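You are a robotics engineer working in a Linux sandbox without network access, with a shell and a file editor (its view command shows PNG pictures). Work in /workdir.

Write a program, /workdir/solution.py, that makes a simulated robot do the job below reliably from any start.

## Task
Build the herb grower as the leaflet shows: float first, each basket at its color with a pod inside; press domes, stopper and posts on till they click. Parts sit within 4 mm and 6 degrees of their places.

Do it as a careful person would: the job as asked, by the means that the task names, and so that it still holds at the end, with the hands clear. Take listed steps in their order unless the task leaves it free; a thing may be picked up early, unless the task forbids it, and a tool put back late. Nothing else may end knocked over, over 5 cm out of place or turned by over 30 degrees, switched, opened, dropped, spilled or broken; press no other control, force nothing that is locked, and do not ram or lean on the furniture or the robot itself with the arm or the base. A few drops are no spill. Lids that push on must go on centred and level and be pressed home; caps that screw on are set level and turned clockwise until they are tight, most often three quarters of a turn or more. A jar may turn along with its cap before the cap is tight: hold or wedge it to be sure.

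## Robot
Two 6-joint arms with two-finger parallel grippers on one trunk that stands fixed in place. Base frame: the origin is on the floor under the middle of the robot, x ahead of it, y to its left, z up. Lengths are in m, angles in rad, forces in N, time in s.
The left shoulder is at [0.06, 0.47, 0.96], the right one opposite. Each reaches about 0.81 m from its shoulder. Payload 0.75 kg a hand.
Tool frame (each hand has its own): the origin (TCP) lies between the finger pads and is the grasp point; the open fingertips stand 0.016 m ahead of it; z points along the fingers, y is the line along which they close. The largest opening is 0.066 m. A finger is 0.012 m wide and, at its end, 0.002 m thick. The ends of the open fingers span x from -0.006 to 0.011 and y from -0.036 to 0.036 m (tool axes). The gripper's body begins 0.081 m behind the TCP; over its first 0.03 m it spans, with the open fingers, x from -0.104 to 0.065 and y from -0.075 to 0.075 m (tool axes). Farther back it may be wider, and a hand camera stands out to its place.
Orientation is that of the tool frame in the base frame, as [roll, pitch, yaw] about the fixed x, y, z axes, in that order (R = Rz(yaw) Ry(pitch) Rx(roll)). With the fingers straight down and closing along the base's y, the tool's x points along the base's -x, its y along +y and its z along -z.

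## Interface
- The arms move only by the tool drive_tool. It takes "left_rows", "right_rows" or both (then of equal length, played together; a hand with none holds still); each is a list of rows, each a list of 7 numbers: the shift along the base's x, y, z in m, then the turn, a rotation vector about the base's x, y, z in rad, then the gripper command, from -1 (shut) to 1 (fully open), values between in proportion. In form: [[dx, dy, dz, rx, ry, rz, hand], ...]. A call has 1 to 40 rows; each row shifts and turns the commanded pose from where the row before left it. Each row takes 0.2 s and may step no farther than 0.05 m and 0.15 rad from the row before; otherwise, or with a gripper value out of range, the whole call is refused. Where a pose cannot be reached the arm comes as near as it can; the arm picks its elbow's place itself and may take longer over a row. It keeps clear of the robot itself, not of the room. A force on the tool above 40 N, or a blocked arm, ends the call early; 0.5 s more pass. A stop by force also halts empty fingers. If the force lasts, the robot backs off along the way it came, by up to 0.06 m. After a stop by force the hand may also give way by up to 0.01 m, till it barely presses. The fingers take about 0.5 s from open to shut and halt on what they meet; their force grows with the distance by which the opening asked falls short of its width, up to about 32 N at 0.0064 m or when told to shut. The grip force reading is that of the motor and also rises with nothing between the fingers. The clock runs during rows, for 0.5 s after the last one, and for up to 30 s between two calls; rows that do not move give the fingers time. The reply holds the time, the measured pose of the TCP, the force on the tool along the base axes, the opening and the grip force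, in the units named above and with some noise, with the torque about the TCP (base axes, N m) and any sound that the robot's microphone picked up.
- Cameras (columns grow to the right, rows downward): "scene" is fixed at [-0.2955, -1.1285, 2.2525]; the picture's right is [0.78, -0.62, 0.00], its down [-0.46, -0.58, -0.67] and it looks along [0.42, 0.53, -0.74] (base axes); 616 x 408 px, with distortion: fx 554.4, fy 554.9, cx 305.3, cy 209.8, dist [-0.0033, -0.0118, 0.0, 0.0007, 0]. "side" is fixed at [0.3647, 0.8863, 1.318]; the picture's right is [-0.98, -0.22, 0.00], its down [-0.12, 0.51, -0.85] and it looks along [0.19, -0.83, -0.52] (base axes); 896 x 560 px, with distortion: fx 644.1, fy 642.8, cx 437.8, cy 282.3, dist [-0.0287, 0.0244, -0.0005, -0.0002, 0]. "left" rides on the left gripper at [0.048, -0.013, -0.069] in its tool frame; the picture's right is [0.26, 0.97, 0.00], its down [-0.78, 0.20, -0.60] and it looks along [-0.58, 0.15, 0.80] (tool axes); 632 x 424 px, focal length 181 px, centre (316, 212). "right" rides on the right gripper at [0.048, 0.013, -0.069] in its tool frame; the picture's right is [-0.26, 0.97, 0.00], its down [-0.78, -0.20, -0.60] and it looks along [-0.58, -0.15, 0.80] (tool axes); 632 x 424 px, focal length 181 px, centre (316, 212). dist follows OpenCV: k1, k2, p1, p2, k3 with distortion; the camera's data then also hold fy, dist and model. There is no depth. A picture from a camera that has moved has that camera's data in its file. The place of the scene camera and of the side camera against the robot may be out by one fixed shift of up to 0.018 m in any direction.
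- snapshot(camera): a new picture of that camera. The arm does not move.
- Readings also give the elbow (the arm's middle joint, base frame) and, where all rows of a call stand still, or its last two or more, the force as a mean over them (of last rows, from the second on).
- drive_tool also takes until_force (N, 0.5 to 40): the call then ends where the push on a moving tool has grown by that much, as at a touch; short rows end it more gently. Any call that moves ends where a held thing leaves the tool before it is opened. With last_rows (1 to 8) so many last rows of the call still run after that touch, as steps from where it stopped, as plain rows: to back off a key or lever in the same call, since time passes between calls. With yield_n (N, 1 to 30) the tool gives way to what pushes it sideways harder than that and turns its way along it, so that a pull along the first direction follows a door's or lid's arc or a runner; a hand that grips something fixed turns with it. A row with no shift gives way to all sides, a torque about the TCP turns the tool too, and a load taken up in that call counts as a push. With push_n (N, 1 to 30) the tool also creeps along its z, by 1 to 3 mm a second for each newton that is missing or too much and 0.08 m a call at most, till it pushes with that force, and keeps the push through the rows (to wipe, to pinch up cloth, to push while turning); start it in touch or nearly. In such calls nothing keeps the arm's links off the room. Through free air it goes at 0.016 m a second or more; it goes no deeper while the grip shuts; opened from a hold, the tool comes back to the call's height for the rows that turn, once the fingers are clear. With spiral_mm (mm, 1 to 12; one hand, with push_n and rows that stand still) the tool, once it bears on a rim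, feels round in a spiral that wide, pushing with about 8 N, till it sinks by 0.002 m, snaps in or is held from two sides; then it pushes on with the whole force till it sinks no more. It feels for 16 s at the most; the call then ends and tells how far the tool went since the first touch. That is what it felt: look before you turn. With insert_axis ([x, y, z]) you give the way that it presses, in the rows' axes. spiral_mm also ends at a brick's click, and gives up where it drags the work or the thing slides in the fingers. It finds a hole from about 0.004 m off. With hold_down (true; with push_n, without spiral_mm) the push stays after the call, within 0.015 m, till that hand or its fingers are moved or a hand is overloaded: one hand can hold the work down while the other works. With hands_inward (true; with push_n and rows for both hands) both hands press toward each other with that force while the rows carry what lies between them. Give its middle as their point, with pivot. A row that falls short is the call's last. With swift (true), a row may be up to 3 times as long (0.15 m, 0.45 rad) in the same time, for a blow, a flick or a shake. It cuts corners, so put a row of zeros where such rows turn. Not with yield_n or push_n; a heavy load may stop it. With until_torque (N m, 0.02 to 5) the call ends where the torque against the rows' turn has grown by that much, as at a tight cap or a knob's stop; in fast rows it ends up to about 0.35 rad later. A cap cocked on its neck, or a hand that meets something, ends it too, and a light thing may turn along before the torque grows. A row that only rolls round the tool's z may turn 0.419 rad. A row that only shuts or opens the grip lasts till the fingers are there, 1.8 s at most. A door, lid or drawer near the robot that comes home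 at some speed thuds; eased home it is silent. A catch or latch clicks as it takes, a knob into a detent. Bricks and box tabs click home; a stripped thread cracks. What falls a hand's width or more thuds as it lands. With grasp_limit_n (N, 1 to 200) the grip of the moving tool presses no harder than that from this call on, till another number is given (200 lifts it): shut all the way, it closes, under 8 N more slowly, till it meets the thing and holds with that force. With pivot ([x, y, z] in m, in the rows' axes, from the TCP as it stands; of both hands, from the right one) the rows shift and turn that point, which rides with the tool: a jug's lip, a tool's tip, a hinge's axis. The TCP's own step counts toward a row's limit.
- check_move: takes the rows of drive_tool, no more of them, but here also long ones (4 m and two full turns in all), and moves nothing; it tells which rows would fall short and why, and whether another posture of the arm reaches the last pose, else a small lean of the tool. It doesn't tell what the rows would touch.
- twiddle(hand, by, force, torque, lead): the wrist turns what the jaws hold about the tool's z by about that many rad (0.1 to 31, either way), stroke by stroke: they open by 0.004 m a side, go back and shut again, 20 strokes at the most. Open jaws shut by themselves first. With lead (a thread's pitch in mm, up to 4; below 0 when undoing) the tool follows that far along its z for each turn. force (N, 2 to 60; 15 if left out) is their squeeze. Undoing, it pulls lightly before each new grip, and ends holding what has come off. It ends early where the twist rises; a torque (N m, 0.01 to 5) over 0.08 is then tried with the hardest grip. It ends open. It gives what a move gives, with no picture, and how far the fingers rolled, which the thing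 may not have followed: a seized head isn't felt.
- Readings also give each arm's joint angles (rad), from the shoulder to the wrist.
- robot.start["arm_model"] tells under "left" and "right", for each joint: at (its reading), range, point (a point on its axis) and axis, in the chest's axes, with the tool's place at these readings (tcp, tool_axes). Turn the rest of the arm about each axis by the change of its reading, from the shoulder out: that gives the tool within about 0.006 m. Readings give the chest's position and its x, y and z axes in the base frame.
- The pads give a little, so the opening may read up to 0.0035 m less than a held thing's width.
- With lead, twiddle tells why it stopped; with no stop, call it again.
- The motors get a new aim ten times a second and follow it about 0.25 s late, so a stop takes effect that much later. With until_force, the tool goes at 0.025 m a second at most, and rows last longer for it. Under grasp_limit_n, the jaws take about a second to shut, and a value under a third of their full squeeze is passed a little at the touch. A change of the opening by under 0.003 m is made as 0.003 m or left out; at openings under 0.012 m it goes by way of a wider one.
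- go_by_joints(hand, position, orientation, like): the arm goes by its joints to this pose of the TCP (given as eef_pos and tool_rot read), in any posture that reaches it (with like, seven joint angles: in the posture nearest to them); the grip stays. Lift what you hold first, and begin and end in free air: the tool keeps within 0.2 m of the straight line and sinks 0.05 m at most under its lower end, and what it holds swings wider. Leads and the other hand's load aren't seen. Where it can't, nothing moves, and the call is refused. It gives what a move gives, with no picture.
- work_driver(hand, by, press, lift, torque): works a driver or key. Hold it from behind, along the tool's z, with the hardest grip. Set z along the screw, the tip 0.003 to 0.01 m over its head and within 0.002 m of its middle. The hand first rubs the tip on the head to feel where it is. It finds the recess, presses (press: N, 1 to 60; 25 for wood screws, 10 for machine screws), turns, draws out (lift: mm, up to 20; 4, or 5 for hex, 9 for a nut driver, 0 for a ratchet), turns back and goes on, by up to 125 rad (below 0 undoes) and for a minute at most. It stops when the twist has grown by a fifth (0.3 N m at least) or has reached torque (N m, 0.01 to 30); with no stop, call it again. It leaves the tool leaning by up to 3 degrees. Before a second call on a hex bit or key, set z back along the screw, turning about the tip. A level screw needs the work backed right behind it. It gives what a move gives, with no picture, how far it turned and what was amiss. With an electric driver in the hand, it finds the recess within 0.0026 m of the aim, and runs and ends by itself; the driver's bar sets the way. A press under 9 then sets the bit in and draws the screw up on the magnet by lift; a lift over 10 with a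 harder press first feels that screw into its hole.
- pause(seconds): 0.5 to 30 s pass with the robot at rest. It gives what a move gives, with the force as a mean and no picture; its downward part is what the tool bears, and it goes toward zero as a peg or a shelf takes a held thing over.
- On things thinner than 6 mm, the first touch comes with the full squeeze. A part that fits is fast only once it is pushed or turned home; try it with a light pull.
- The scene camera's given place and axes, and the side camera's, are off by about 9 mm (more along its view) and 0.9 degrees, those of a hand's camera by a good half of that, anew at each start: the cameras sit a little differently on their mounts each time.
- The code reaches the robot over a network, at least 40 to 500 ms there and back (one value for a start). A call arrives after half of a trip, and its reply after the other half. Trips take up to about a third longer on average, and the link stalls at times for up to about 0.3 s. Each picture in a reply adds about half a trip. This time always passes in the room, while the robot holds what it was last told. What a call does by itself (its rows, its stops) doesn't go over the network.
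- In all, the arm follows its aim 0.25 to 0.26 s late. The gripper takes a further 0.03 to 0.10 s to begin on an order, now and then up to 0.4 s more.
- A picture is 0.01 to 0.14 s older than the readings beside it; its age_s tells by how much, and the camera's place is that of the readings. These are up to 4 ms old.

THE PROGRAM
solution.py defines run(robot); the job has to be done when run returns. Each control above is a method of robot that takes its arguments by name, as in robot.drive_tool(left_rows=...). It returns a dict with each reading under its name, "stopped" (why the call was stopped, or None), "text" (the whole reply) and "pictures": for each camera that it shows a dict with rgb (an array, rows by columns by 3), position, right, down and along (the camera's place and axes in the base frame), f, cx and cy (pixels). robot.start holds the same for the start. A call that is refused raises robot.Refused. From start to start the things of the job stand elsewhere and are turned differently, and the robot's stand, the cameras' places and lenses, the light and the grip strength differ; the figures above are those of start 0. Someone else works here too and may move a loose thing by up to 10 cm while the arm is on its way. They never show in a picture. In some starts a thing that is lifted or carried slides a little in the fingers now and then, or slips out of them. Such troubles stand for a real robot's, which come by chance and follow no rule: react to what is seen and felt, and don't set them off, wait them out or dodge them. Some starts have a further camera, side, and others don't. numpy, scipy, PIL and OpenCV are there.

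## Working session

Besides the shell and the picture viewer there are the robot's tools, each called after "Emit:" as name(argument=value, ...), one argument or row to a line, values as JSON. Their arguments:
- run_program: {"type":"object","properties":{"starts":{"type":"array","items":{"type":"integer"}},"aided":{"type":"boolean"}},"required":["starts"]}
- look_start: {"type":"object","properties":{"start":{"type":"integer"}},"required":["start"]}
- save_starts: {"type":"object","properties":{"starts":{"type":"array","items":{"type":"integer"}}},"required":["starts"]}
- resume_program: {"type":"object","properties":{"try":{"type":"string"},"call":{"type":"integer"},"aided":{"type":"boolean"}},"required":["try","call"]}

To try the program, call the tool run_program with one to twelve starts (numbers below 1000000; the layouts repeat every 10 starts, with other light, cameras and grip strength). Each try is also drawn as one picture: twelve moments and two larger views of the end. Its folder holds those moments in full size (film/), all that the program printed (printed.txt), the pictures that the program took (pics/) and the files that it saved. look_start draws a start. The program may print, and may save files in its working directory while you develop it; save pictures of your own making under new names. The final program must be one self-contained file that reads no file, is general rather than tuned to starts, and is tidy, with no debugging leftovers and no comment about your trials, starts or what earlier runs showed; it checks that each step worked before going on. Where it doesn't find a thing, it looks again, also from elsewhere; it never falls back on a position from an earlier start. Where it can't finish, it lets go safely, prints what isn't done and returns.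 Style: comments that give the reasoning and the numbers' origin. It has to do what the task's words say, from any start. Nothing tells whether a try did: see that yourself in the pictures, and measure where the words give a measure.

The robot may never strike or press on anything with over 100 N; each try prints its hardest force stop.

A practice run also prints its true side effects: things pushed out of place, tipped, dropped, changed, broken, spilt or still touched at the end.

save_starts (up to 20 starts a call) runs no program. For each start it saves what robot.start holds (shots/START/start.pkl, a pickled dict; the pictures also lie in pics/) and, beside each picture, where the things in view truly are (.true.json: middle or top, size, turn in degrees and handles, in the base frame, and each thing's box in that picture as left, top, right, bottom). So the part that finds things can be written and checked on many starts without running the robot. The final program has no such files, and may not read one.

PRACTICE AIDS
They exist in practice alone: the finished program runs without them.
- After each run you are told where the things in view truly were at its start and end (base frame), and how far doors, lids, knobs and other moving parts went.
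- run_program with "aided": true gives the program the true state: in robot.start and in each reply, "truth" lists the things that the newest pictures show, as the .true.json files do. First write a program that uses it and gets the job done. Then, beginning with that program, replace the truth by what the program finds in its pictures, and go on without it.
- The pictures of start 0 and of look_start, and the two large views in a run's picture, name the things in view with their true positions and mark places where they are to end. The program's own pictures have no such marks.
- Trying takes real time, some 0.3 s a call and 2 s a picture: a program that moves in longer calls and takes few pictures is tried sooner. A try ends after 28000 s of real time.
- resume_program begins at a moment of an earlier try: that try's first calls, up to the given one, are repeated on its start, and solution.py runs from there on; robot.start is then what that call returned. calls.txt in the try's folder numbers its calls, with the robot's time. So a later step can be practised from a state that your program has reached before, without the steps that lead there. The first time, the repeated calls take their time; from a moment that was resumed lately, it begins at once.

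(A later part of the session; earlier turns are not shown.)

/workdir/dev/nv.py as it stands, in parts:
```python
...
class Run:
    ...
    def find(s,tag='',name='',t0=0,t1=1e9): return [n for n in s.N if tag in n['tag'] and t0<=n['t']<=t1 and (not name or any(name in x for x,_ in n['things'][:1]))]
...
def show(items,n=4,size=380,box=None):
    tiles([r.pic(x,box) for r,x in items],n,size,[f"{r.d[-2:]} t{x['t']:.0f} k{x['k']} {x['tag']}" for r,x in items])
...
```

Emit:
run_program(
  starts=[200,201,202,203,204,205,206,207,208,209,210,212],
  aided=true,
)

```text
start 200: the program ran to its end; ended at 1142 s after 431 calls; force stops 0; side effects: none; picture: runs/016_start200/film.png
truly, at the start (base frame, m): stoneware trough middle [0.559, 0.074, 0.773], turned 27.0 degrees; level float middle [0.561, -0.13, 0.79], turned -98.0 degrees; planting deck middle [0.571, 0.437, 0.761], turned 0.0 degrees; green seed basket middle [0.665, -0.387, 0.769], turned -19.0 degrees; peat pod middle [0.457, -0.257, 0.771], turned -90.0 degrees; purple seed basket middle [0.457, -0.327, 0.781], turned -90.0 degrees; peat pod middle [0.533, -0.257, 0.771], turned -90.0 degrees; yellow seed basket middle [0.769, -0.345, 0.758], turned -129.0 degrees; peat pod middle [0.581, -0.26, 0.771], turned 80.0 degrees; red seed basket middle [0.533, -0.327, 0.781], turned -90.0 degrees; peat pod middle [0.685, -0.257, 0.771], turned -90.0 degrees; lamp bar middle [0.571, 0.33, 0.768], turned 0.0 degrees; humidity dome middle [0.457, -0.19, 0.764], turned -90.0 degrees; humidity dome middle [0.533, -0.19, 0.764], turned -90.0 degrees; humidity dome middle [0.609, -0.19, 0.764], turned -90.0 degrees; humidity dome middle [0.719, -0.176, 0.764], turned 108.0 degrees
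truly, at the end (base frame, m): stoneware trough middle [0.497, 0.132, 0.773], turned 26.0 degrees; level float middle [0.561, -0.13, 0.79], turned -98.0 degrees; planting deck middle [0.495, 0.132, 0.81], turned 27.0 degrees; green seed basket middle [0.665, -0.387, 0.769], turned -19.0 degrees; peat pod middle [0.457, -0.257, 0.771], turned -90.0 degrees; purple seed basket middle [0.457, -0.327, 0.781], turned -90.0 degrees; peat pod middle [0.533, -0.257, 0.771], turned -90.0 degrees; yellow seed basket middle [0.769, -0.345, 0.758], turned -129.0 degrees; peat pod middle [0.581, -0.26, 0.771], turned 80.0 degrees; red seed basket middle [0.533, -0.327, 0.781], turned -90.0 degrees; peat pod middle [0.685, -0.257, 0.771], turned -90.0 degrees; lamp bar middle [0.496, 0.133, 0.938], turned 27.0 degrees; humidity dome middle [0.457, -0.19, 0.764], turned -90.0 degrees; humidity dome middle [0.533, -0.19, 0.764], turned -90.0 degrees; humidity dome middle [0.609, -0.19, 0.764], turned -90.0 degrees; humidity dome middle [0.719, -0.176, 0.764], turned 108.0 degrees

start 201: the program ran to its end; ended at 870 s after 434 calls; force stops 0; side effects: none; picture: runs/016_start201/film.png
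truly, at the start (base frame, m): stoneware trough middle [0.497, 0.064, 0.773], turned -37.0 degrees; level float middle [0.62, -0.147, 0.79], turned 109.0 degrees; planting deck middle [0.571, 0.437, 0.761], turned 0.0 degrees; green seed basket middle [0.609, -0.347, 0.781], turned -90.0 degrees; peat pod middle [0.412, -0.271, 0.771], turned -2.0 degrees; purple seed basket middle [0.457, -0.347, 0.781], turned -90.0 degrees; peat pod middle [0.496, -0.291, 0.771], turned -178.0 degrees; yellow seed basket middle [0.685, -0.347, 0.781], turned -90.0 degrees; peat pod middle [0.609, -0.277, 0.771], turned -90.0 degrees; red seed basket middle [0.533, -0.347, 0.781], turned -90.0 degrees; peat pod middle [0.724, -0.28, 0.771], turned 167.0 degrees; lamp bar middle [0.571, 0.33, 0.768], turned 0.0 degrees; humidity dome middle [0.457, -0.21, 0.764], turned -90.0 degrees; humidity dome middle [0.533, -0.21, 0.764], turned -90.0 degrees; humidity dome middle [0.609, -0.21, 0.764], turned -90.0 degrees; humidity dome middle [0.685, -0.21, 0.764], turned -90.0 degrees
truly, at the end (base frame, m): stoneware trough middle [0.473, 0.111, 0.773], turned 6.0 degrees; level float middle [0.62, -0.147, 0.79], turned 109.0 degrees; planting deck middle [0.474, 0.11, 0.807], turned 6.0 degrees; green seed basket middle [0.609, -0.347, 0.781], turned -90.0 degrees; peat pod middle [0.412, -0.271, 0.771], turned -2.0 degrees; purple seed basket middle [0.457, -0.347, 0.781], turned -90.0 degrees; peat pod middle [0.496, -0.291, 0.771], turned -178.0 degrees; yellow seed basket middle [0.685, -0.347, 0.781], turned -90.0 degrees; peat pod middle [0.609, -0.277, 0.771], turned -90.0 degrees; red seed basket middle [0.533, -0.347, 0.781], turned -90.0 degrees; peat pod middle [0.724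, -0.28, 0.771], turned 167.0 degrees; lamp bar middle [0.571, 0.33, 0.768], turned 0.0 degrees; humidity dome middle [0.457, -0.21, 0.764], turned -90.0 degrees; humidity dome middle [0.533, -0.21, 0.764], turned -90.0 degrees; humidity dome middle [0.609, -0.21, 0.764], turned -90.0 degrees; humidity dome middle [0.685, -0.21, 0.764], turned -90.0 degrees
Stopped because the fingers did not close well on the post. Not done: post, lamp bar.

start 202: the program ran to its end; ended at 659 s after 313 calls; force stops 0; side effects: none; picture: runs/016_start202/film.png
truly, at the start (base frame, m): stoneware trough middle [0.572, 0.001, 0.773], turned -133.0 degrees; level float middle [0.649, -0.194, 0.79], turned 100.0 degrees; planting deck middle [0.623, 0.389, 0.761], turned 1.0 degrees; green seed basket middle [0.659, -0.397, 0.781], turned -90.0 degrees; peat pod middle [0.535, -0.359, 0.772], turned -82.0 degrees; purple seed basket middle [0.418, -0.379, 0.754], turned 96.0 degrees; peat pod middle [0.583, -0.327, 0.771], turned -90.0 degrees; yellow seed basket middle [0.735, -0.397, 0.781], turned -90.0 degrees; peat pod middle [0.627, -0.319, 0.771], turned -7.0 degrees; red seed basket middle [0.583, -0.397, 0.781], turned -90.0 degrees; peat pod middle [0.761, -0.341, 0.771], turned 155.0 degrees; lamp bar middle [0.626, 0.282, 0.768], turned 1.0 degrees; humidity dome middle [0.501, -0.282, 0.764], turned 17.0 degrees; humidity dome middle [0.583, -0.26, 0.764], turned -90.0 degrees; humidity dome middle [0.659, -0.26, 0.764], turned -90.0 degrees; humidity dome middle [0.736, -0.283, 0.764], turned -160.0 degrees
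truly, at the end (base frame, m): stoneware trough middle [0.474, 0.023, 0.773], turned -108.0 degrees; level float middle [0.649, -0.194, 0.79], turned 100.0 degrees; planting deck middle [0.475, 0.022, 0.807], turned -108.0 degrees; green seed basket middle [0.659, -0.397, 0.781], turned -90.0 degrees; peat pod middle [0.535, -0.359, 0.772], turned -82.0 degrees; purple seed basket middle [0.418, -0.379, 0.754], turned 96.0 degrees; peat pod middle [0.583, -0.327, 0.771], turned -90.0 degrees; yellow seed basket middle [0.735, -0.397, 0.781], turned -90.0 degrees; peat pod middle [0.627, -0.319, 0.771], turned -7.0 degrees; red seed basket middle [0.583, -0.397, 0.781], turned -90.0 degrees; peat pod middle [0.761, -0.341, 0.771], turned 155.0 degrees; lamp bar middle [0.474, 0.021, 0.938], turned -107.0 degrees; humidity dome middle [0.501, -0.282, 0.764], turned 17.0 degrees; humidity dome middle [0.583, -0.26, 0.764], turned -90.0 degrees; humidity dome middle [0.659, -0.26, 0.764], turned -90.0 degrees; humidity dome middle [0.736, -0.283, 0.764], turned -160.0 degrees

start 203: the program ran to its end; ended at 479 s after 202 calls; force stops 0; side effects: none; picture: runs/016_start203/film.png
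truly, at the start (base frame, m): stoneware trough middle [0.491, 0.167, 0.773], turned -140.0 degrees; level float middle [0.612, -0.056, 0.79], turned -86.0 degrees; planting deck middle [0.521, 0.537, 0.761], turned 0.0 degrees; green seed basket middle [0.587, -0.251, 0.781], turned -86.0 degrees; peat pod middle [0.386, -0.19, 0.771], turned 175.0 degrees; purple seed basket middle [0.436, -0.261, 0.781], turned -86.0 degrees; peat pod middle [0.452, -0.134, 0.771], turned -7.0 degrees; yellow seed basket middle [0.663, -0.245, 0.781], turned -86.0 degrees; peat pod middle [0.582, -0.181, 0.771], turned -86.0 degrees; red seed basket middle [0.512, -0.256, 0.781], turned -86.0 degrees; peat pod middle [0.658, -0.175, 0.771], turned -86.0 degrees; lamp bar middle [0.521, 0.43, 0.768], turned 0.0 degrees; humidity dome middle [0.38, -0.122, 0.764], turned -41.0 degrees; humidity dome middle [0.502, -0.119, 0.764], turned -86.0 degrees; humidity dome middle [0.559, -0.093, 0.764], turned 167.0 degrees; humidity dome middle [0.653, -0.108, 0.764], turned -86.0 degrees
truly, at the end (base frame, m): stoneware trough middle [0.49, 0.168, 0.773], turned -140.0 degrees; level float middle [0.612, -0.056, 0.79], turned -86.0 degrees; planting deck middle [0.49, 0.166, 0.807], turned -140.0 degrees; green seed basket middle [0.587, -0.251, 0.781], turned -86.0 degrees; peat pod middle [0.386, -0.19, 0.771], turned 175.0 degrees; purple seed basket middle [0.436, -0.261, 0.781], turned -86.0 degrees; peat pod middle [0.452, -0.134, 0.771], turned -7.0 degrees; yellow seed basket middle [0.663, -0.245, 0.781], turned -86.0 degrees; peat pod middle [0.582, -0.181, 0.771], turned -86.0 degrees; red seed basket middle [0.512, -0.256, 0.781], turned -86.0 degrees; peat pod middle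 [0.658, -0.175, 0.771], turned -86.0 degrees; lamp bar middle [0.488, 0.164, 0.938], turned -139.0 degrees; humidity dome middle [0.38, -0.122, 0.764], turned -41.0 degrees; humidity dome middle [0.502, -0.119, 0.764], turned -86.0 degrees; humidity dome middle [0.559, -0.093, 0.764], turned 167.0 degrees; humidity dome middle [0.653, -0.108, 0.764], turned -86.0 degrees

start 204: the program ran to its end; ended at 565 s after 253 calls; force stops 0; side effects: none; picture: runs/016_start204/film.png
truly, at the start (base frame, m): stoneware trough middle [0.538, 0.169, 0.773], turned -151.0 degrees; level float middle [0.591, -0.038, 0.79], turned -111.0 degrees; planting deck middle [0.571, 0.537, 0.761], turned 0.0 degrees; green seed basket middle [0.609, -0.247, 0.781], turned -90.0 degrees; peat pod middle [0.422, -0.195, 0.771], turned 45.0 degrees; purple seed basket middle [0.457, -0.247, 0.781], turned -90.0 degrees; peat pod middle [0.533, -0.177, 0.771], turned -90.0 degrees; yellow seed basket middle [0.78, -0.282, 0.757], turned -113.0 degrees; peat pod middle [0.585, -0.188, 0.771], turned -7.0 degrees; red seed basket middle [0.533, -0.247, 0.781], turned -90.0 degrees; peat pod middle [0.685, -0.177, 0.771], turned -90.0 degrees; lamp bar middle [0.571, 0.43, 0.768], turned 0.0 degrees; humidity dome middle [0.4, -0.114, 0.762], turned -161.0 degrees; humidity dome middle [0.553, -0.092, 0.764], turned 6.0 degrees; humidity dome middle [0.609, -0.11, 0.764], turned -90.0 degrees; humidity dome middle [0.685, -0.11, 0.764], turned -90.0 degrees
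truly, at the end (base frame, m): stoneware trough middle [0.537, 0.171, 0.773], turned -150.0 degrees; level float middle [0.591, -0.038, 0.79], turned -111.0 degrees; planting deck middle [0.538, 0.17, 0.807], turned -150.0 degrees; green seed basket middle [0.609, -0.247, 0.781], turned -90.0 degrees; peat pod middle [0.422, -0.195, 0.771], turned 45.0 degrees; purple seed basket middle [0.457, -0.247, 0.781], turned -90.0 degrees; peat pod middle [0.533, -0.177, 0.771], turned -90.0 degrees; yellow seed basket middle [0.78, -0.282, 0.757], turned -113.0 degrees; peat pod middle [0.585, -0.188, 0.771], turned -7.0 degrees; red seed basket middle [0.533, -0.247, 0.781], turned -90.0 degrees; peat pod middle [0.685, -0.177, 0.771], turned -90.0 degrees; lamp bar middle [0.538, 0.171, 0.938], turned -150.0 degrees; humidity dome middle [0.4, -0.114, 0.762], turned -161.0 degrees; humidity dome middle [0.553, -0.092, 0.764], turned 6.0 degrees; humidity dome middle [0.609, -0.11, 0.764], turned -90.0 degrees; humidity dome middle [0.685, -0.11, 0.764], turned -90.0 degrees

start 205: the program ran to its end; ended at 702 s after 319 calls; force stops 0; side effects: none; picture: runs/016_start205/film.png
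truly, at the start (base frame, m): stoneware trough middle [0.591, 0.194, 0.773], turned -157.0 degrees; level float middle [0.65, -0.06, 0.79], turned -90.0 degrees; planting deck middle [0.571, 0.537, 0.761], turned 0.0 degrees; green seed basket middle [0.613, -0.252, 0.781], turned -90.0 degrees; peat pod middle [0.488, -0.181, 0.771], turned 48.0 degrees; purple seed basket middle [0.461, -0.252, 0.781], turned -90.0 degrees; peat pod middle [0.537, -0.182, 0.771], turned -90.0 degrees; yellow seed basket middle [0.689, -0.252, 0.781], turned -90.0 degrees; peat pod middle [0.613, -0.182, 0.771], turned -90.0 degrees; red seed basket middle [0.537, -0.252, 0.781], turned -90.0 degrees; peat pod middle [0.689, -0.182, 0.771], turned -90.0 degrees; lamp bar middle [0.571, 0.43, 0.768], turned 0.0 degrees; humidity dome middle [0.427, -0.083, 0.764], turned -67.0 degrees; humidity dome middle [0.536, -0.115, 0.764], turned -90.0 degrees; humidity dome middle [0.612, -0.115, 0.764], turned -90.0 degrees; humidity dome middle [0.688, -0.115, 0.764], turned -90.0 degrees
truly, at the end (base frame, m): stoneware trough middle [0.522, 0.225, 0.773], turned -141.0 degrees; level float middle [0.65, -0.06, 0.79], turned -90.0 degrees; planting deck middle [0.522, 0.224, 0.807], turned -141.0 degrees; green seed basket middle [0.613, -0.252, 0.781], turned -90.0 degrees; peat pod middle [0.488, -0.181, 0.771], turned 48.0 degrees; purple seed basket middle [0.461, -0.252, 0.781], turned -90.0 degrees; peat pod middle [0.537, -0.182, 0.771], turned -90.0 degrees; yellow seed basket middle [0.689, -0.252, 0.781], turned -90.0 degrees; peat pod middle [0.613, -0.182, 0.771], turned -90.0 degrees; red seed basket middle [0.537, -0.252, 0.781], turned -90.0 degrees; peat pod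 middle [0.689, -0.182, 0.771], turned -90.0 degrees; lamp bar middle [0.521, 0.224, 0.938], turned -140.0 degrees; humidity dome middle [0.427, -0.083, 0.764], turned -67.0 degrees; humidity dome middle [0.536, -0.115, 0.764], turned -90.0 degrees; humidity dome middle [0.612, -0.115, 0.764], turned -90.0 degrees; humidity dome middle [0.688, -0.115, 0.764], turned -90.0 degrees

start 206: the program ran to its end; ended at 1289 s after 573 calls; force stops 0; side effects: none; picture: runs/016_start206/film.png
truly, at the start (base frame, m): stoneware trough middle [0.551, 0.208, 0.773], turned -132.0 degrees; level float middle [0.558, -0.005, 0.79], turned 153.0 degrees; planting deck middle [0.52, 0.589, 0.761], turned 4.0 degrees; green seed basket middle [0.563, -0.203, 0.781], turned -89.0 degrees; peat pod middle [0.383, -0.147, 0.771], turned 168.0 degrees; purple seed basket middle [0.411, -0.205, 0.781], turned -89.0 degrees; peat pod middle [0.486, -0.134, 0.771], turned -89.0 degrees; yellow seed basket middle [0.639, -0.202, 0.781], turned -89.0 degrees; peat pod middle [0.562, -0.133, 0.771], turned -89.0 degrees; red seed basket middle [0.487, -0.204, 0.781], turned -89.0 degrees; peat pod middle [0.638, -0.132, 0.771], turned -89.0 degrees; lamp bar middle [0.528, 0.482, 0.768], turned 4.0 degrees; humidity dome middle [0.38, -0.08, 0.764], turned -129.0 degrees; humidity dome middle [0.485, -0.067, 0.764], turned -89.0 degrees; humidity dome middle [0.561, -0.066, 0.764], turned -89.0 degrees; humidity dome middle [0.653, -0.034, 0.764], turned 32.0 degrees
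truly, at the end (base frame, m): stoneware trough middle [0.587, 0.275, 0.773], turned -137.0 degrees; level float middle [0.558, -0.005, 0.79], turned 153.0 degrees; planting deck middle [0.586, 0.275, 0.807], turned -137.0 degrees; green seed basket middle [0.563, -0.203, 0.781], turned -89.0 degrees; peat pod middle [0.383, -0.147, 0.771], turned 168.0 degrees; purple seed basket middle [0.411, -0.205, 0.781], turned -89.0 degrees; peat pod middle [0.486, -0.134, 0.771], turned -89.0 degrees; yellow seed basket middle [0.639, -0.202, 0.781], turned -89.0 degrees; peat pod middle [0.562, -0.133, 0.771], turned -89.0 degrees; red seed basket middle [0.487, -0.204, 0.781], turned -89.0 degrees; peat pod middle [0.638, -0.132, 0.771], turned -89.0 degrees; lamp bar middle [0.528, 0.482, 0.768], turned 4.0 degrees; humidity dome middle [0.38, -0.08, 0.764], turned -129.0 degrees; humidity dome middle [0.485, -0.067, 0.764], turned -89.0 degrees; humidity dome middle [0.561, -0.066, 0.764], turned -89.0 degrees; humidity dome middle [0.653, -0.034, 0.764], turned 32.0 degrees
Stopped because the post does not go in. Not done: post, lamp bar.

start 207: the program ran to its end; ended at 329 s after 110 calls; force stops 0; side effects: none; picture: runs/016_start207/film.png
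truly, at the start (base frame, m): stoneware trough middle [0.502, 0.202, 0.773], turned -26.0 degrees; level float middle [0.562, 0.067, 0.753], turned 27.0 degrees; planting deck middle [0.522, 0.588, 0.761], turned 1.0 degrees; green seed basket middle [0.559, -0.202, 0.781], turned -90.0 degrees; peat pod middle [0.409, -0.056, 0.771], turned 96.0 degrees; purple seed basket middle [0.407, -0.201, 0.781], turned -90.0 degrees; peat pod middle [0.457, -0.122, 0.771], turned 44.0 degrees; yellow seed basket middle [0.727, -0.263, 0.757], turned -116.0 degrees; peat pod middle [0.511, -0.125, 0.771], turned -130.0 degrees; red seed basket middle [0.483, -0.202, 0.781], turned -90.0 degrees; peat pod middle [0.668, -0.141, 0.771], turned -116.0 degrees; lamp bar middle [0.525, 0.481, 0.768], turned 1.0 degrees; humidity dome middle [0.349, -0.073, 0.762], turned -15.0 degrees; humidity dome middle [0.484, -0.065, 0.764], turned -90.0 degrees; humidity dome middle [0.56, -0.065, 0.764], turned -90.0 degrees; humidity dome middle [0.661, -0.036, 0.764], turned -170.0 degrees
truly, at the end (base frame, m): stoneware trough middle [0.502, 0.202, 0.773], turned -26.0 degrees; level float middle [0.562, 0.067, 0.753], turned 27.0 degrees; planting deck middle [0.522, 0.588, 0.761], turned 1.0 degrees; green seed basket middle [0.559, -0.202, 0.781], turned -90.0 degrees; peat pod middle [0.409, -0.056, 0.771], turned 96.0 degrees; purple seed basket middle [0.407, -0.201, 0.781], turned -90.0 degrees; peat pod middle [0.457, -0.122, 0.771], turned 44.0 degrees; yellow seed basket middle [0.727, -0.263, 0.757], turned -116.0 degrees; peat pod middle [0.511, -0.125, 0.771], turned -130.0 degrees; red seed basket middle [0.483, -0.202, 0.781], turned -90.0 degrees; peat pod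 middle [0.668, -0.141, 0.771], turned -116.0 degrees; lamp bar middle [0.525, 0.481, 0.768], turned 1.0 degrees; humidity dome middle [0.349, -0.073, 0.762], turned -15.0 degrees; humidity dome middle [0.484, -0.065, 0.764], turned -90.0 degrees; humidity dome middle [0.56, -0.065, 0.764], turned -90.0 degrees; humidity dome middle [0.661, -0.036, 0.764], turned -170.0 degrees
Stopped because the deck is not where it was. Not done: deck, post, post, lamp bar.

start 208: the program ran to its end; ended at 552 s after 256 calls; force stops 1, the hardest at 40 N; side effects: none; picture: runs/016_start208/film.png
truly, at the start (base frame, m): stoneware trough middle [0.55, 0.199, 0.773], turned -175.0 degrees; level float middle [0.564, 0.014, 0.79], turned -10.0 degrees; planting deck middle [0.521, 0.587, 0.761], turned 0.0 degrees; green seed basket middle [0.559, -0.197, 0.781], turned -90.0 degrees; peat pod middle [0.407, -0.127, 0.771], turned -90.0 degrees; purple seed basket middle [0.407, -0.197, 0.781], turned -90.0 degrees; peat pod middle [0.516, -0.128, 0.771], turned -79.0 degrees; yellow seed basket middle [0.686, -0.279, 0.758], turned 5.0 degrees; peat pod middle [0.559, -0.127, 0.771], turned -90.0 degrees; red seed basket middle [0.483, -0.197, 0.781], turned -90.0 degrees; peat pod middle [0.626, -0.154, 0.771], turned 151.0 degrees; lamp bar middle [0.521, 0.48, 0.768], turned 0.0 degrees; humidity dome middle [0.393, -0.064, 0.764], turned 32.0 degrees; humidity dome middle [0.483, -0.06, 0.764], turned -90.0 degrees; humidity dome middle [0.559, -0.06, 0.764], turned -90.0 degrees; humidity dome middle [0.634, -0.08, 0.764], turned 19.0 degrees
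truly, at the end (base frame, m): stoneware trough middle [0.548, 0.201, 0.773], turned -174.0 degrees; level float middle [0.564, 0.014, 0.79], turned -10.0 degrees; planting deck middle [0.549, 0.2, 0.807], turned -174.0 degrees; green seed basket middle [0.559, -0.197, 0.781], turned -90.0 degrees; peat pod middle [0.407, -0.127, 0.771], turned -90.0 degrees; purple seed basket middle [0.407, -0.197, 0.781], turned -90.0 degrees; peat pod middle [0.516, -0.128, 0.771], turned -79.0 degrees; yellow seed basket middle [0.686, -0.279, 0.758], turned 5.0 degrees; peat pod middle [0.559, -0.127, 0.771], turned -90.0 degrees; red seed basket middle [0.483, -0.197, 0.781], turned -90.0 degrees; peat pod middle [0.626, -0.154, 0.771], turned 151.0 degrees; lamp bar middle [0.548, 0.199, 0.938], turned -174.0 degrees; humidity dome middle [0.393, -0.064, 0.764], turned 32.0 degrees; humidity dome middle [0.483, -0.06, 0.764], turned -90.0 degrees; humidity dome middle [0.559, -0.06, 0.764], turned -90.0 degrees; humidity dome middle [0.634, -0.08, 0.764], turned 19.0 degrees

start 209: the program ran to its end; ended at 723 s after 300 calls; force stops 0; side effects: none; picture: runs/016_start209/film.png
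truly, at the start (base frame, m): stoneware trough middle [0.489, 0.088, 0.773], turned 44.0 degrees; level float middle [0.581, -0.145, 0.79], turned -80.0 degrees; planting deck middle [0.571, 0.437, 0.761], turned 0.0 degrees; green seed basket middle [0.602, -0.354, 0.781], turned -91.0 degrees; peat pod middle [0.451, -0.281, 0.771], turned -91.0 degrees; purple seed basket middle [0.45, -0.351, 0.781], turned -91.0 degrees; peat pod middle [0.527, -0.283, 0.771], turned -91.0 degrees; yellow seed basket middle [0.756, -0.324, 0.758], turned 139.0 degrees; peat pod middle [0.603, -0.284, 0.771], turned -91.0 degrees; red seed basket middle [0.526, -0.353, 0.781], turned -91.0 degrees; peat pod middle [0.714, -0.305, 0.771], turned 128.0 degrees; lamp bar middle [0.571, 0.33, 0.768], turned 0.0 degrees; humidity dome middle [0.468, -0.226, 0.764], turned 161.0 degrees; humidity dome middle [0.529, -0.216, 0.764], turned -91.0 degrees; humidity dome middle [0.605, -0.217, 0.764], turned -91.0 degrees; humidity dome middle [0.681, -0.219, 0.764], turned -91.0 degrees
truly, at the end (base frame, m): stoneware trough middle [0.476, 0.108, 0.773], turned 30.0 degrees; level float middle [0.581, -0.145, 0.79], turned -80.0 degrees; planting deck middle [0.476, 0.107, 0.807], turned 30.0 degrees; green seed basket middle [0.602, -0.354, 0.781], turned -91.0 degrees; peat pod middle [0.451, -0.281, 0.771], turned -91.0 degrees; purple seed basket middle [0.45, -0.351, 0.781], turned -91.0 degrees; peat pod middle [0.527, -0.283, 0.771], turned -91.0 degrees; yellow seed basket middle [0.756, -0.324, 0.758], turned 139.0 degrees; peat pod middle [0.603, -0.284, 0.771], turned -91.0 degrees; red seed basket middle [0.526, -0.353, 0.781], turned -91.0 degrees; peat pod middle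 [0.714, -0.305, 0.771], turned 128.0 degrees; lamp bar middle [0.474, 0.105, 0.938], turned 30.0 degrees; humidity dome middle [0.468, -0.226, 0.764], turned 161.0 degrees; humidity dome middle [0.529, -0.216, 0.764], turned -91.0 degrees; humidity dome middle [0.605, -0.217, 0.764], turned -91.0 degrees; humidity dome middle [0.681, -0.219, 0.764], turned -91.0 degrees

start 210: the program ran to its end; ended at 509 s after 229 calls; force stops 0; side effects: none; picture: runs/016_start210/film.png
truly, at the start (base frame, m): stoneware trough middle [0.559, 0.074, 0.773], turned 27.0 degrees; level float middle [0.561, -0.13, 0.79], turned -98.0 degrees; planting deck middle [0.571, 0.437, 0.761], turned 0.0 degrees; green seed basket middle [0.665, -0.387, 0.769], turned -19.0 degrees; peat pod middle [0.457, -0.257, 0.771], turned -90.0 degrees; purple seed basket middle [0.457, -0.327, 0.781], turned -90.0 degrees; peat pod middle [0.533, -0.257, 0.771], turned -90.0 degrees; yellow seed basket middle [0.77, -0.344, 0.758], turned -129.0 degrees; peat pod middle [0.581, -0.26, 0.771], turned 80.0 degrees; red seed basket middle [0.533, -0.327, 0.781], turned -90.0 degrees; peat pod middle [0.685, -0.257, 0.771], turned -90.0 degrees; lamp bar middle [0.571, 0.33, 0.768], turned 0.0 degrees; humidity dome middle [0.457, -0.19, 0.764], turned -90.0 degrees; humidity dome middle [0.533, -0.19, 0.764], turned -90.0 degrees; humidity dome middle [0.609, -0.19, 0.764], turned -90.0 degrees; humidity dome middle [0.719, -0.176, 0.764], turned 108.0 degrees
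truly, at the end (base frame, m): stoneware trough middle [0.499, 0.13, 0.773], turned 26.0 degrees; level float middle [0.561, -0.13, 0.79], turned -98.0 degrees; planting deck middle [0.499, 0.129, 0.807], turned 26.0 degrees; green seed basket middle [0.665, -0.387, 0.769], turned -19.0 degrees; peat pod middle [0.457, -0.257, 0.771], turned -90.0 degrees; purple seed basket middle [0.457, -0.327, 0.781], turned -90.0 degrees; peat pod middle [0.533, -0.257, 0.771], turned -90.0 degrees; yellow seed basket middle [0.77, -0.344, 0.758], turned -129.0 degrees; peat pod middle [0.581, -0.26, 0.771], turned 80.0 degrees; red seed basket middle [0.533, -0.327, 0.781], turned -90.0 degrees; peat pod middle [0.685, -0.257, 0.771], turned -90.0 degrees; lamp bar middle [0.499, 0.129, 0.938], turned 26.0 degrees; humidity dome middle [0.457, -0.19, 0.764], turned -90.0 degrees; humidity dome middle [0.533, -0.19, 0.764], turned -90.0 degrees; humidity dome middle [0.609, -0.19, 0.764], turned -90.0 degrees; humidity dome middle [0.719, -0.176, 0.764], turned 108.0 degrees

start 212: the program ran to its end; ended at 546 s after 220 calls; force stops 0; side effects: none; picture: runs/016_start212/film.png
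truly, at the start (base frame, m): stoneware trough middle [0.572, 0.001, 0.773], turned -133.0 degrees; level float middle [0.649, -0.194, 0.79], turned 100.0 degrees; planting deck middle [0.623, 0.389, 0.761], turned 1.0 degrees; green seed basket middle [0.659, -0.397, 0.781], turned -90.0 degrees; peat pod middle [0.535, -0.359, 0.772], turned -82.0 degrees; purple seed basket middle [0.418, -0.379, 0.754], turned 96.0 degrees; peat pod middle [0.583, -0.327, 0.771], turned -90.0 degrees; yellow seed basket middle [0.735, -0.397, 0.781], turned -90.0 degrees; peat pod middle [0.627, -0.319, 0.771], turned -7.0 degrees; red seed basket middle [0.583, -0.397, 0.781], turned -90.0 degrees; peat pod middle [0.761, -0.341, 0.771], turned 155.0 degrees; lamp bar middle [0.626, 0.282, 0.768], turned 1.0 degrees; humidity dome middle [0.501, -0.282, 0.764], turned 17.0 degrees; humidity dome middle [0.583, -0.26, 0.764], turned -90.0 degrees; humidity dome middle [0.659, -0.26, 0.764], turned -90.0 degrees; humidity dome middle [0.736, -0.283, 0.764], turned -160.0 degrees
truly, at the end (base frame, m): stoneware trough middle [0.471, 0.03, 0.773], turned -110.0 degrees; level float middle [0.649, -0.194, 0.79], turned 100.0 degrees; planting deck middle [0.471, 0.03, 0.807], turned -110.0 degrees; green seed basket middle [0.659, -0.397, 0.781], turned -90.0 degrees; peat pod middle [0.535, -0.359, 0.772], turned -82.0 degrees; purple seed basket middle [0.418, -0.379, 0.754], turned 96.0 degrees; peat pod middle [0.583, -0.327, 0.771], turned -90.0 degrees; yellow seed basket middle [0.735, -0.397, 0.781], turned -90.0 degrees; peat pod middle [0.627, -0.319, 0.771], turned -7.0 degrees; red seed basket middle [0.583, -0.397, 0.781], turned -90.0 degrees; peat pod middle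 [0.761, -0.341, 0.771], turned 155.0 degrees; lamp bar middle [0.626, 0.282, 0.768], turned 1.0 degrees; humidity dome middle [0.501, -0.282, 0.764], turned 17.0 degrees; humidity dome middle [0.583, -0.26, 0.764], turned -90.0 degrees; humidity dome middle [0.659, -0.26, 0.764], turned -90.0 degrees; humidity dome middle [0.736, -0.283, 0.764], turned -160.0 degrees
Stopped because no hand can get at the post. Not done: post, lamp bar.
```

```bash
cd /workdir; for r in runs/016_start*; do echo "## ${r: -3} snaps $(grep -c 'heard: snap' $r/out.txt) $(grep -E 'MODE' $r/out.txt | head -1 | cut -d' ' -f3)"; grep -E "TROUBLE|FORCED|thud" $r/out.txt | cut -c1-90 | awk '{printf "%s; ", $0} END {print ""}' | cut -c1-900; done
```

```text
## 200 snaps 2 1
383 FORCED drop; 388 TROUBLE dropped; 456 TROUBLE the fingers did not close well on the post; 522 TROUBLE the post is not where it was; 585 TROUBLE the post is not where it was; 623 TROUBLE the fingers did not close well on the post; 659 TROUBLE the fingers did not close well on the post; 
## 201 snaps 1 1
385 FORCED drop; 389    ! 168 heard: thud; 391 TROUBLE dropped; 444 TROUBLE the fingers did not close well on the post; 496 TROUBLE the fingers did not close well on the post; 549 TROUBLE the fingers did not close well on the post; 601 TROUBLE the fingers did not close well on the post; 654 TROUBLE the fingers did not close well on the post; 707 TROUBLE the fingers did not close well on the post; 756 TROUBLE the fingers did not close well on the post; 814 TROUBLE the fingers did not close well on the post; 864 TROUBLE the fingers did not close well on the post; 
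## 202 snaps 2 0
307 FORCED put back; 
## 203 snaps 2 2

## 204 snaps 2 0
246 FORCED put back; 
## 205 snaps 2 2
223 TROUBLE the deck does not go in; 322 TROUBLE the deck does not go in; 
## 206 snaps 1 1
368 FORCED drop; 375 TROUBLE dropped; 466 TROUBLE the fingers did not close well on the post; 527 TROUBLE the fingers did not close well on the post; 585 TROUBLE the fingers did not close well on the post; 647 TROUBLE the fingers did not close well on the post; 901 TROUBLE the trough is not where it was; 1044 TROUBLE the trough is not in its place; 1055 TROUBLE the trough is not in its place; 1067 TROUBLE the trough is not where it was; 1258 TROUBLE the post does not go in; 
## 207 snaps 0 
165 TROUBLE the deck is not where it was; 183 TROUBLE the deck is not where it was; 200 TROUBLE the deck is not where it was; 218 TROUBLE the deck is not where it was; 236 TROUBLE the deck is not where it was; 254 TROUBLE the deck is not where it was; 271 TROUBLE the deck is not where it was; 289 TROUBLE the deck is not where it was; 306 TROUBLE the deck is not where it was; 324 TROUBLE the deck is not where it was; 
## 208 snaps 2 2
331 TROUBLE the post does not click; 
## 209 snaps 2 2
233 TROUBLE the deck does not go in; 427 TROUBLE no hand can get at the post; 444 TROUBLE no hand can get at the post; 494 TROUBLE no hand can get at the post; 512 TROUBLE no hand can get at the post; 554 TROUBLE the fingers did not close well on the post; 572 TROUBLE the post is not where it was; 
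## 210 snaps 2 2
142 TROUBLE the trough is not where it was; 
## 212 snaps 1 1
180 TROUBLE the trough is not where it was; 438 FORCED drop; 444 TROUBLE dropped; 457 TROUBLE no hand can get at the post; 469 TROUBLE no hand can get at the post; 478 TROUBLE no hand can get at the post; 488 TROUBLE no hand can get at the post; 497 TROUBLE no hand can get at the post; 507 TROUBLE no hand can get at the post; 516 TROUBLE no hand can get at the post; 525 TROUBLE no hand can get at the post; 535 TROUBLE no hand can get at the post; 
```

```bash
cd /workdir && awk '$1>=120 && $1<=184' runs/016_start207/out.txt | grep -v "weak" | cut -c1-170 | head -40; cd dev; cat > v1.py <<'EOF'
from nv import *
r=Run('016_start207'); N=r.find('','deck',140,186)
show([(r,n) for n in N[:6]],3,620)
EOF
python v1.py
```

```text
143 locate trough 0.72 0.63 lean 0.71 [497.7 201.1 773.2] [-3.5 -1.9  0.4]
143   [21] inspect
143   [21] inspect
143 pull? worst 2.02 1.07 [-20.  20.   0.   0.   0.   0.]
157 locate deck 0.63 0.51 lean 0.82 [519.8 588.3 767.9] [0.4 0.4 2.6]
157   [23] inspect
157   [23] inspect
157 pick deck left 1.06
165 confirm deck 0.51 1 [-0.3  0.2 -0.1] [ 0.   0.  -0.3]
165   [24] hover
165 TROUBLE the deck is not where it was
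175 locate deck 0.74 0.62 lean 0.39 [519.6 589.4 767.9] [0.1 0.9 0. ]
175   [26] inspect
175   [26] inspect
175 pick deck left 1.06
183 confirm deck 0.45 1 [ 0.  -0.2 -0. ] [0.  0.  0.1]
183   [27] hover
183 TROUBLE the deck is not where it was
```

View /workdir/v/a.png

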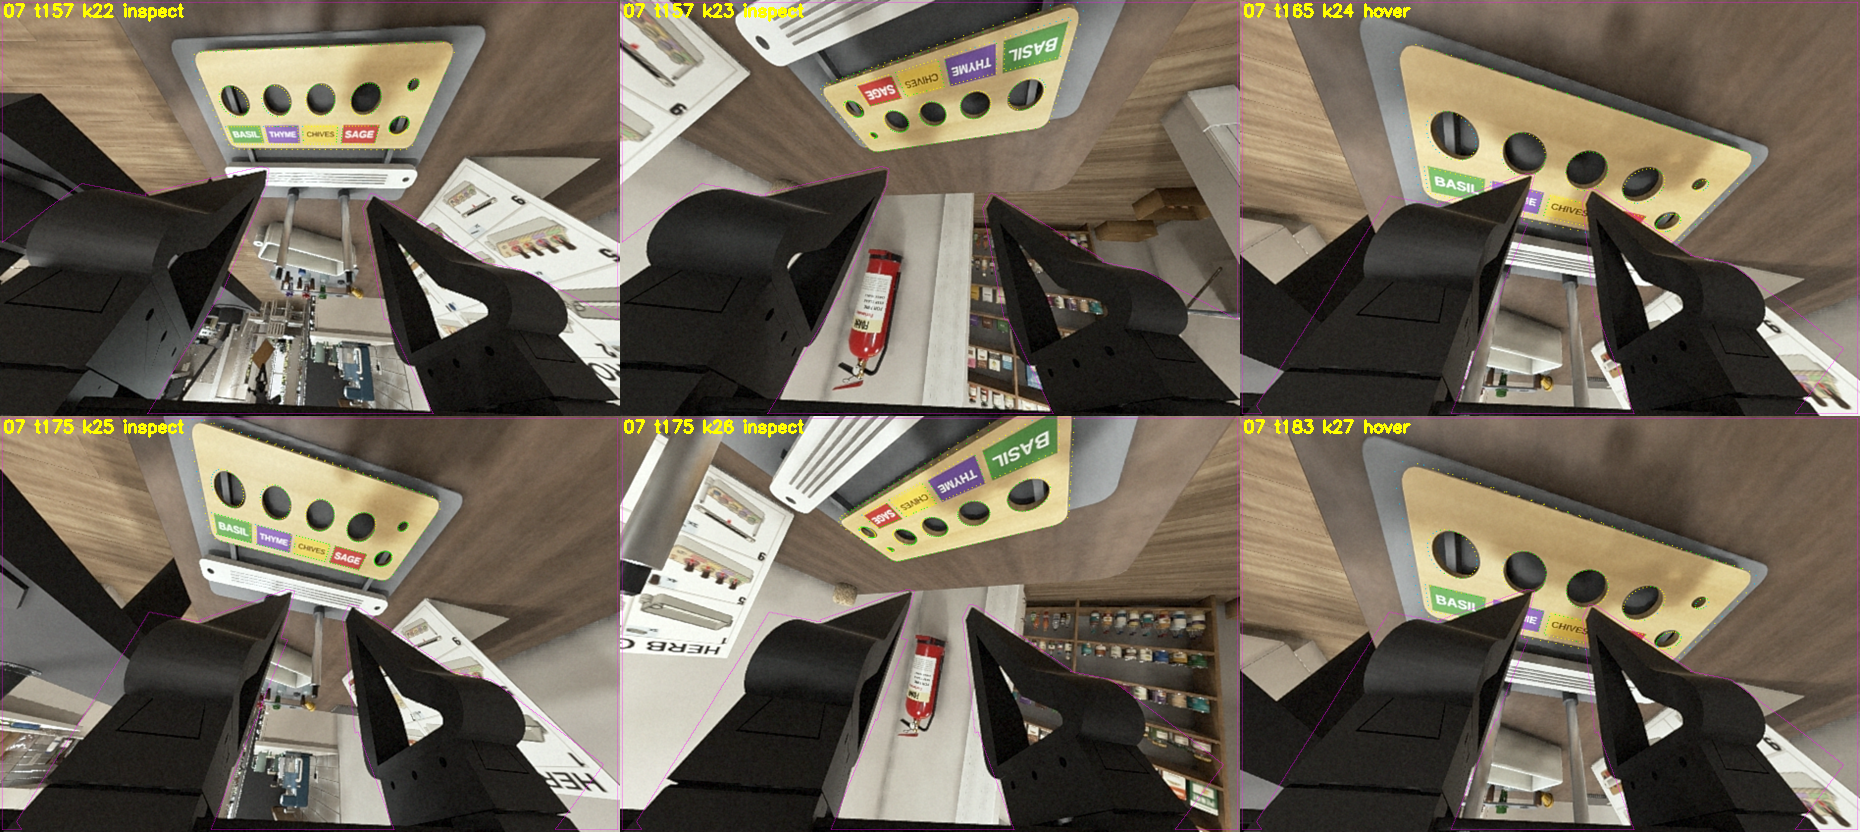

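```bash
cd /workdir && cat src/d_calib.py; head -30 runs/016_start207/out.txt | cut -c1-220; for r in runs/01[256]_start*; do echo "${r#runs/} $(grep -m1 -A0 'calib' $r/out.txt | cut -c1-60) $(grep -m2 'locate deck' $r/out.txt | awk '{printf "%s ", $4}')"; done | column -c 200
```

```text
# ---------------------------------------------------------------- calibration

# How large an arm's errors may be by the robot's description: six joint offsets, the shift and turn
# of the camera on the hand, the shift of the shoulder.
ARM_ERRORS = np.array([0.015, 0.007, 0.007, 0.04, 0.03, 0.05] + [5 * MM] * 3 + [0.4 * DEG] * 3 + [1.2 * MM] * 3)
# Points on the edges that outline a finger's end, as fitted to pictures: tool x, y beyond the pad, tool z.
BLADE = MM * np.vstack([np.linspace((-1.66, -0.12, 13.08), (-15, 3.52, -25), 8), np.linspace((0.46, -0.29, 15.11), (3.29, -0.26, 15.16), 3),
                        np.linspace((8.33, 2.5, 14.89), (13.01, 12.32, -8), 8)])


def features(view):
    """Rays (camera axes) and descriptors of a picture's corners, leaving out the black fingers."""
    grey = cv2.cvtColor(view.rgb, cv2.COLOR_RGB2GRAY)
    fingers = cv2.morphologyEx((grey < 28).astype(np.uint8), cv2.MORPH_OPEN, np.ones((7, 7)))
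    sift = cv2.SIFT_create(1500, contrastThreshold=0.015, enable_precise_upscale=True)
    points, looks = sift.detectAndCompute(grey, 1 - cv2.dilate(fingers, np.ones((15, 15))))
    if len(points) < 20:
        return np.zeros((0, 3)), np.zeros((0, 128))
    flat = (np.array([p.pt for p in points]) - view.centre) / view.f
    return np.c_[flat, np.ones(len(flat))], np.sqrt(looks / looks.sum(1, keepdims=True))


def tracks_of(views):
    """Corners that are seen in several pictures: each sighting's picture, corner number and ray."""
    found = [features(view) for view in views]
    first = np.cumsum([0] + [len(rays) for rays, _ in found])
    links = []
    for i, j in itertools.combinations(range(len(views)), 2):
        (rays_i, looks_i), (rays_j, looks_j) = found[i], found[j]
        if min(len(rays_i), len(rays_j)) == 0 or views[i].camera[:3, 2] @ views[j].camera[:3, 2] < 0.3:
            continue
        alike = looks_i @ looks_j.T
        second, best = np.sqrt(np.maximum(2 - 2 * np.partition(alike, -2, 1)[:, -2:], 0)).T
        match = alike.argmax(1)
        mine = np.flatnonzero((best < 0.75 * second) & (alike.argmax(0)[match] == np.arange(len(match))))
        if len(mine) >= 12:
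            _, agree = cv2.findEssentialMat(rays_i[mine, :2], rays_j[match[mine], :2], np.eye(3),
                                            cv2.USAC_MAGSAC, 0.999, 0.8 / views[i].f)
            if agree is not None and agree.sum() >= 12:
                mine = mine[agree.ravel() > 0]
                links.append(np.c_[first[i] + mine, first[j] + match[mine]])
    if not links:
        raise Trouble("the pictures have nothing in common")
    links = np.vstack(links)
    graph = coo_matrix((np.ones(len(links)), links.T), shape=(first[-1],) * 2)
    corner = connected_components(graph, directed=False)[1]
    picture = np.repeat(np.arange(len(views)), np.diff(first))
    pictures_each = np.bincount(np.unique(np.c_[corner, picture], axis=0)[:, 0])
    keep = ((pictures_each == np.bincount(corner)) & (pictures_each >= 2))[corner]
    return picture[keep], np.unique(corner[keep], return_inverse=True)[1], np.vstack([r for r, _ in found])[keep]


def finger_outline(views):
    """Signed distances (pixels) from the fingers' outline: they are what stays dark in all pictures."""
    grey = np.percentile([cv2.cvtColor(view.rgb, cv2.COLOR_RGB2GRAY) for view in views], 80, axis=0)
    _, patches, sizes, _ = cv2.connectedComponentsWithStats(np.uint8(grey > 0.4 * np.percentile(grey, 75)))
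    around = np.uint8(patches == 1 + sizes[1:, cv2.CC_STAT_AREA].argmax())
    away = cv2.distanceTransform(around, cv2.DIST_L2, 5) - cv2.distanceTransform(1 - around, cv2.DIST_L2, 5)
    return cv2.GaussianBlur(away + 0.5 - around, (0, 0), 0.8)


def calibrate(arms, views):
    """Finds each arm's errors. The outline of the open fingers tells how the camera sits on the hand,
    and what the pictures have in common tells the rest (a bundle adjustment)."""
    picture, corner, rays = tracks_of(views)
    count, f = corner.max() + 1, views[0].f
    reads = np.array([view.read for view in views])
    each = [[view for view in views if view.arm is arm] for arm in arms]
    outlines = [finger_outline(own) for own in each]
    blades = np.vstack([(BLADE + [0, FULL_OPENING / 2, 0]) * [1, side, 1] for side in (1, -1)])

    def cameras(x):
        T = np.zeros((len(views), 4, 4))
        for arm, errors in zip(arms, x.reshape(-1, 15) * ARM_ERRORS):
            mine = np.array([view.arm is arm for view in views])
            T[mine] = arm.camera_at(reads[mine], errors)
        return T[picture]

    def off_outline(x):
        misses = []
        for arm, (view, *_), outline, errors in zip(arms, each, outlines, x.reshape(-1, 15) * ARM_ERRORS):
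            local = carry(inverse(nudged(arm.stated_mount, errors[6:12])), blades)
            pixels = view.centre + view.f * local[:, :2] / local[:, 2:]
            misses.append(map_coordinates(outline, pixels.T[::-1], order=1, mode="nearest"))
        return np.concatenate(misses)

    def summed(values):
        total = np.zeros((count,) + values.shape[1:])
        np.add.at(total, corner, values)
        return total

    def misfit(T, places):
        local = ((places[corner] - T[:, :3, 3])[:, None] @ T[:, :3, :3])[:, 0]
        return f * (local[:, :2] / np.maximum(local[:, 2:], 0.02) - rays[:, :2]), local[:, 2]

    x, weight = np.zeros(15 * len(arms)), np.ones(len(picture))
    for trust in np.geomspace(10, 0.35, 14):        # pixels; beyond it a sighting counts less and less
        T = cameras(x)
        along = unit((T[:, :3, :3] @ rays[..., None])[..., 0])
        across, depth = np.eye(3) - along[:, :, None] * along[:, None, :], np.ones(len(picture))
        for _ in range(2):                          # where the rays meet, near ones counting more
            A = across * ((weight + 1e-6) / np.maximum(depth, 0.05) ** 2)[:, None, None]
            places = np.linalg.solve(summed(A) + 1e-9 * np.eye(3), summed(A @ T[:, :3, 3:]))[..., 0]
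            error, depth = misfit(T, places)
        usable = summed(1.0 * ((depth < 0.06) | (depth > 5)))[corner] == 0
        weight = usable / (1 + (norm(error) / trust) ** 2) ** 2
        w = np.sqrt(weight)[:, None, None] / trust
        by_x = w * np.stack([misfit(cameras(x + d), places)[0] - error for d in 1e-4 * np.eye(len(x))], -1) / 1e-4
        by_place = w * np.stack([misfit(T, places + d)[0] - error for d in 1e-6 * np.eye(3)], -1) / 1e-6
        # The corners' own places are eliminated from the equations (Schur complement).
        J = np.concatenate([by_x, w * error[..., None]], -1)
        mixed = summed(by_place.transpose(0, 2, 1) @ J)
        own = np.linalg.solve(summed(by_place.transpose(0, 2, 1) @ by_place) + 1e-3 * np.eye(3), mixed)
        H = np.einsum("nai,naj->ij", J, J) - np.einsum("nai,naj->ij", mixed, own)
        miss = off_outline(x)
        J = np.c_[np.stack([off_outline(x + d) - miss for d in 0.02 * np.eye(len(x))], -1) / 0.02, miss]
        # Neighbouring sightings share their errors, so they count a quarter.
        H = H / 4 + J.T @ (J / (1 + (miss[:, None] / (3 * trust)) ** 2))
        x = x - np.linalg.solve(H[:-1, :-1] + np.eye(len(x)), H[:-1, -1] + x)
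    global DOUBT; DOUBT = np.tile(ARM_ERRORS, len(arms))[:, None] * np.linalg.cholesky(np.linalg.inv(H[:-1, :-1] + np.eye(len(x))))  #dev
    say('calibrated', x.reshape(-1, 15) * ARM_ERRORS * 1000, np.median(norm(error[usable])), 'outline', miss.std(), np.bincount([views[k].arm is arms[1] for k in picture]))  #dev
    for arm, errors in zip(arms, x.reshape(-1, 15) * ARM_ERRORS):
        arm.errors = errors
    for view in views:
        view.update()
97 calibrated [[ -0.3  -2.9   6.9  -5.    0.8  31.6   8.5  -7.5  -7.4   3.   -1.6  -2.3   0.2  -0.2   0.4]
 [ 25.7   1.6  -0.7 -57.7 -24.9  95.2   0.2  -1.4   3.3  -4.9  -0.1   5.5  -0.2   0.2  -0.4]] 0.14 outline 0.24 [689 449]
97 locate leaflet 0.8 0.34 lean 59.81 [833.9 302.1 874.5] 
97 locate trough 0.72 0.63 lean 1.3 [501.2 203.  774.6] 
97 locate deck 0.85 0.58 lean 0.25 [519.4 587.9 765.4] 
97 locate lamp bar 0.79 0.53 lean 3.31 [521.6 481.5 767.3] 
97 locate green basket 0.81 0.74 lean 0.67 [ 562.6 -200.1  779.3] 
97 locate purple basket 0.66 0.62 lean 0.28 [ 409.1 -201.3  778.1] 
97 locate yellow basket 0.81 0.78 lean 73.31 [ 728.7 -259.7  759.7] 
97 locate red basket 0.84 0.77 lean 0.74 [ 486.3 -200.4  779.8] 
97 locate float 0.74 0.51 lean 90.35 [563.4  68.6 752.8] 
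97 locate stopper 0.88 0.83 lean 0.63 [473.2  -6.7 758.9] 
97 locate pod 0.93 0.57 lean 0.77 [ 513.2 -124.   771.5] 
97 locate pod 0.84 0.64 lean 0.4 [ 670.  -138.8  771.9] 
97 locate pod 0.89 0.5 lean 0.42 [ 459.5 -120.9  771.4] 
97 locate pod 0.88 0.5 lean 0.12 [411.3 -56.  771.5] 
97 locate small tray 0.89 0.88 lean 0.16 [ 524.4 -108.7  766.3] 
97 locate dome 0.58 0.88 lean 9.81 [563.2 -63.5 763. ] 
97 locate dome 0.57 0.85 lean 5.53 [486.7 -63.1 764.4] 
97 locate dome 0.57 0.8 lean 2.04 [661.8 -32.7 765.5] 
97 locate dome 0.62 0.49 lean 4.65 [351.6 -73.1 763.2] 
97 locate large tray 0.75 0.71 lean 0.2 [520.9 526.4 753.2] 
97 locate post 0.83 0.3 lean 0.05 [474.2 420.7 835.4] 
97 locate post 0.79 0.3 lean 0.14 [573.2 423.3 835.6] 
97 labels {'green': array([78.,  0.,  0.,  0.]), 'purple': array([ 0., 85.,  0.,  0.]), 'yellow': array([ 0.,  0., 90.,  0.]), 'red': array([ 0.,  0.,  0., 76.])}
97   [19] stock
97 ===== deck
143 locate trough 0.72 0.63 lean 0.71 [497.7 201.1 773.2] [-3.5 -1.9  0.4]
143   [21] inspect
143   [21] inspectbash: column: command not found
```

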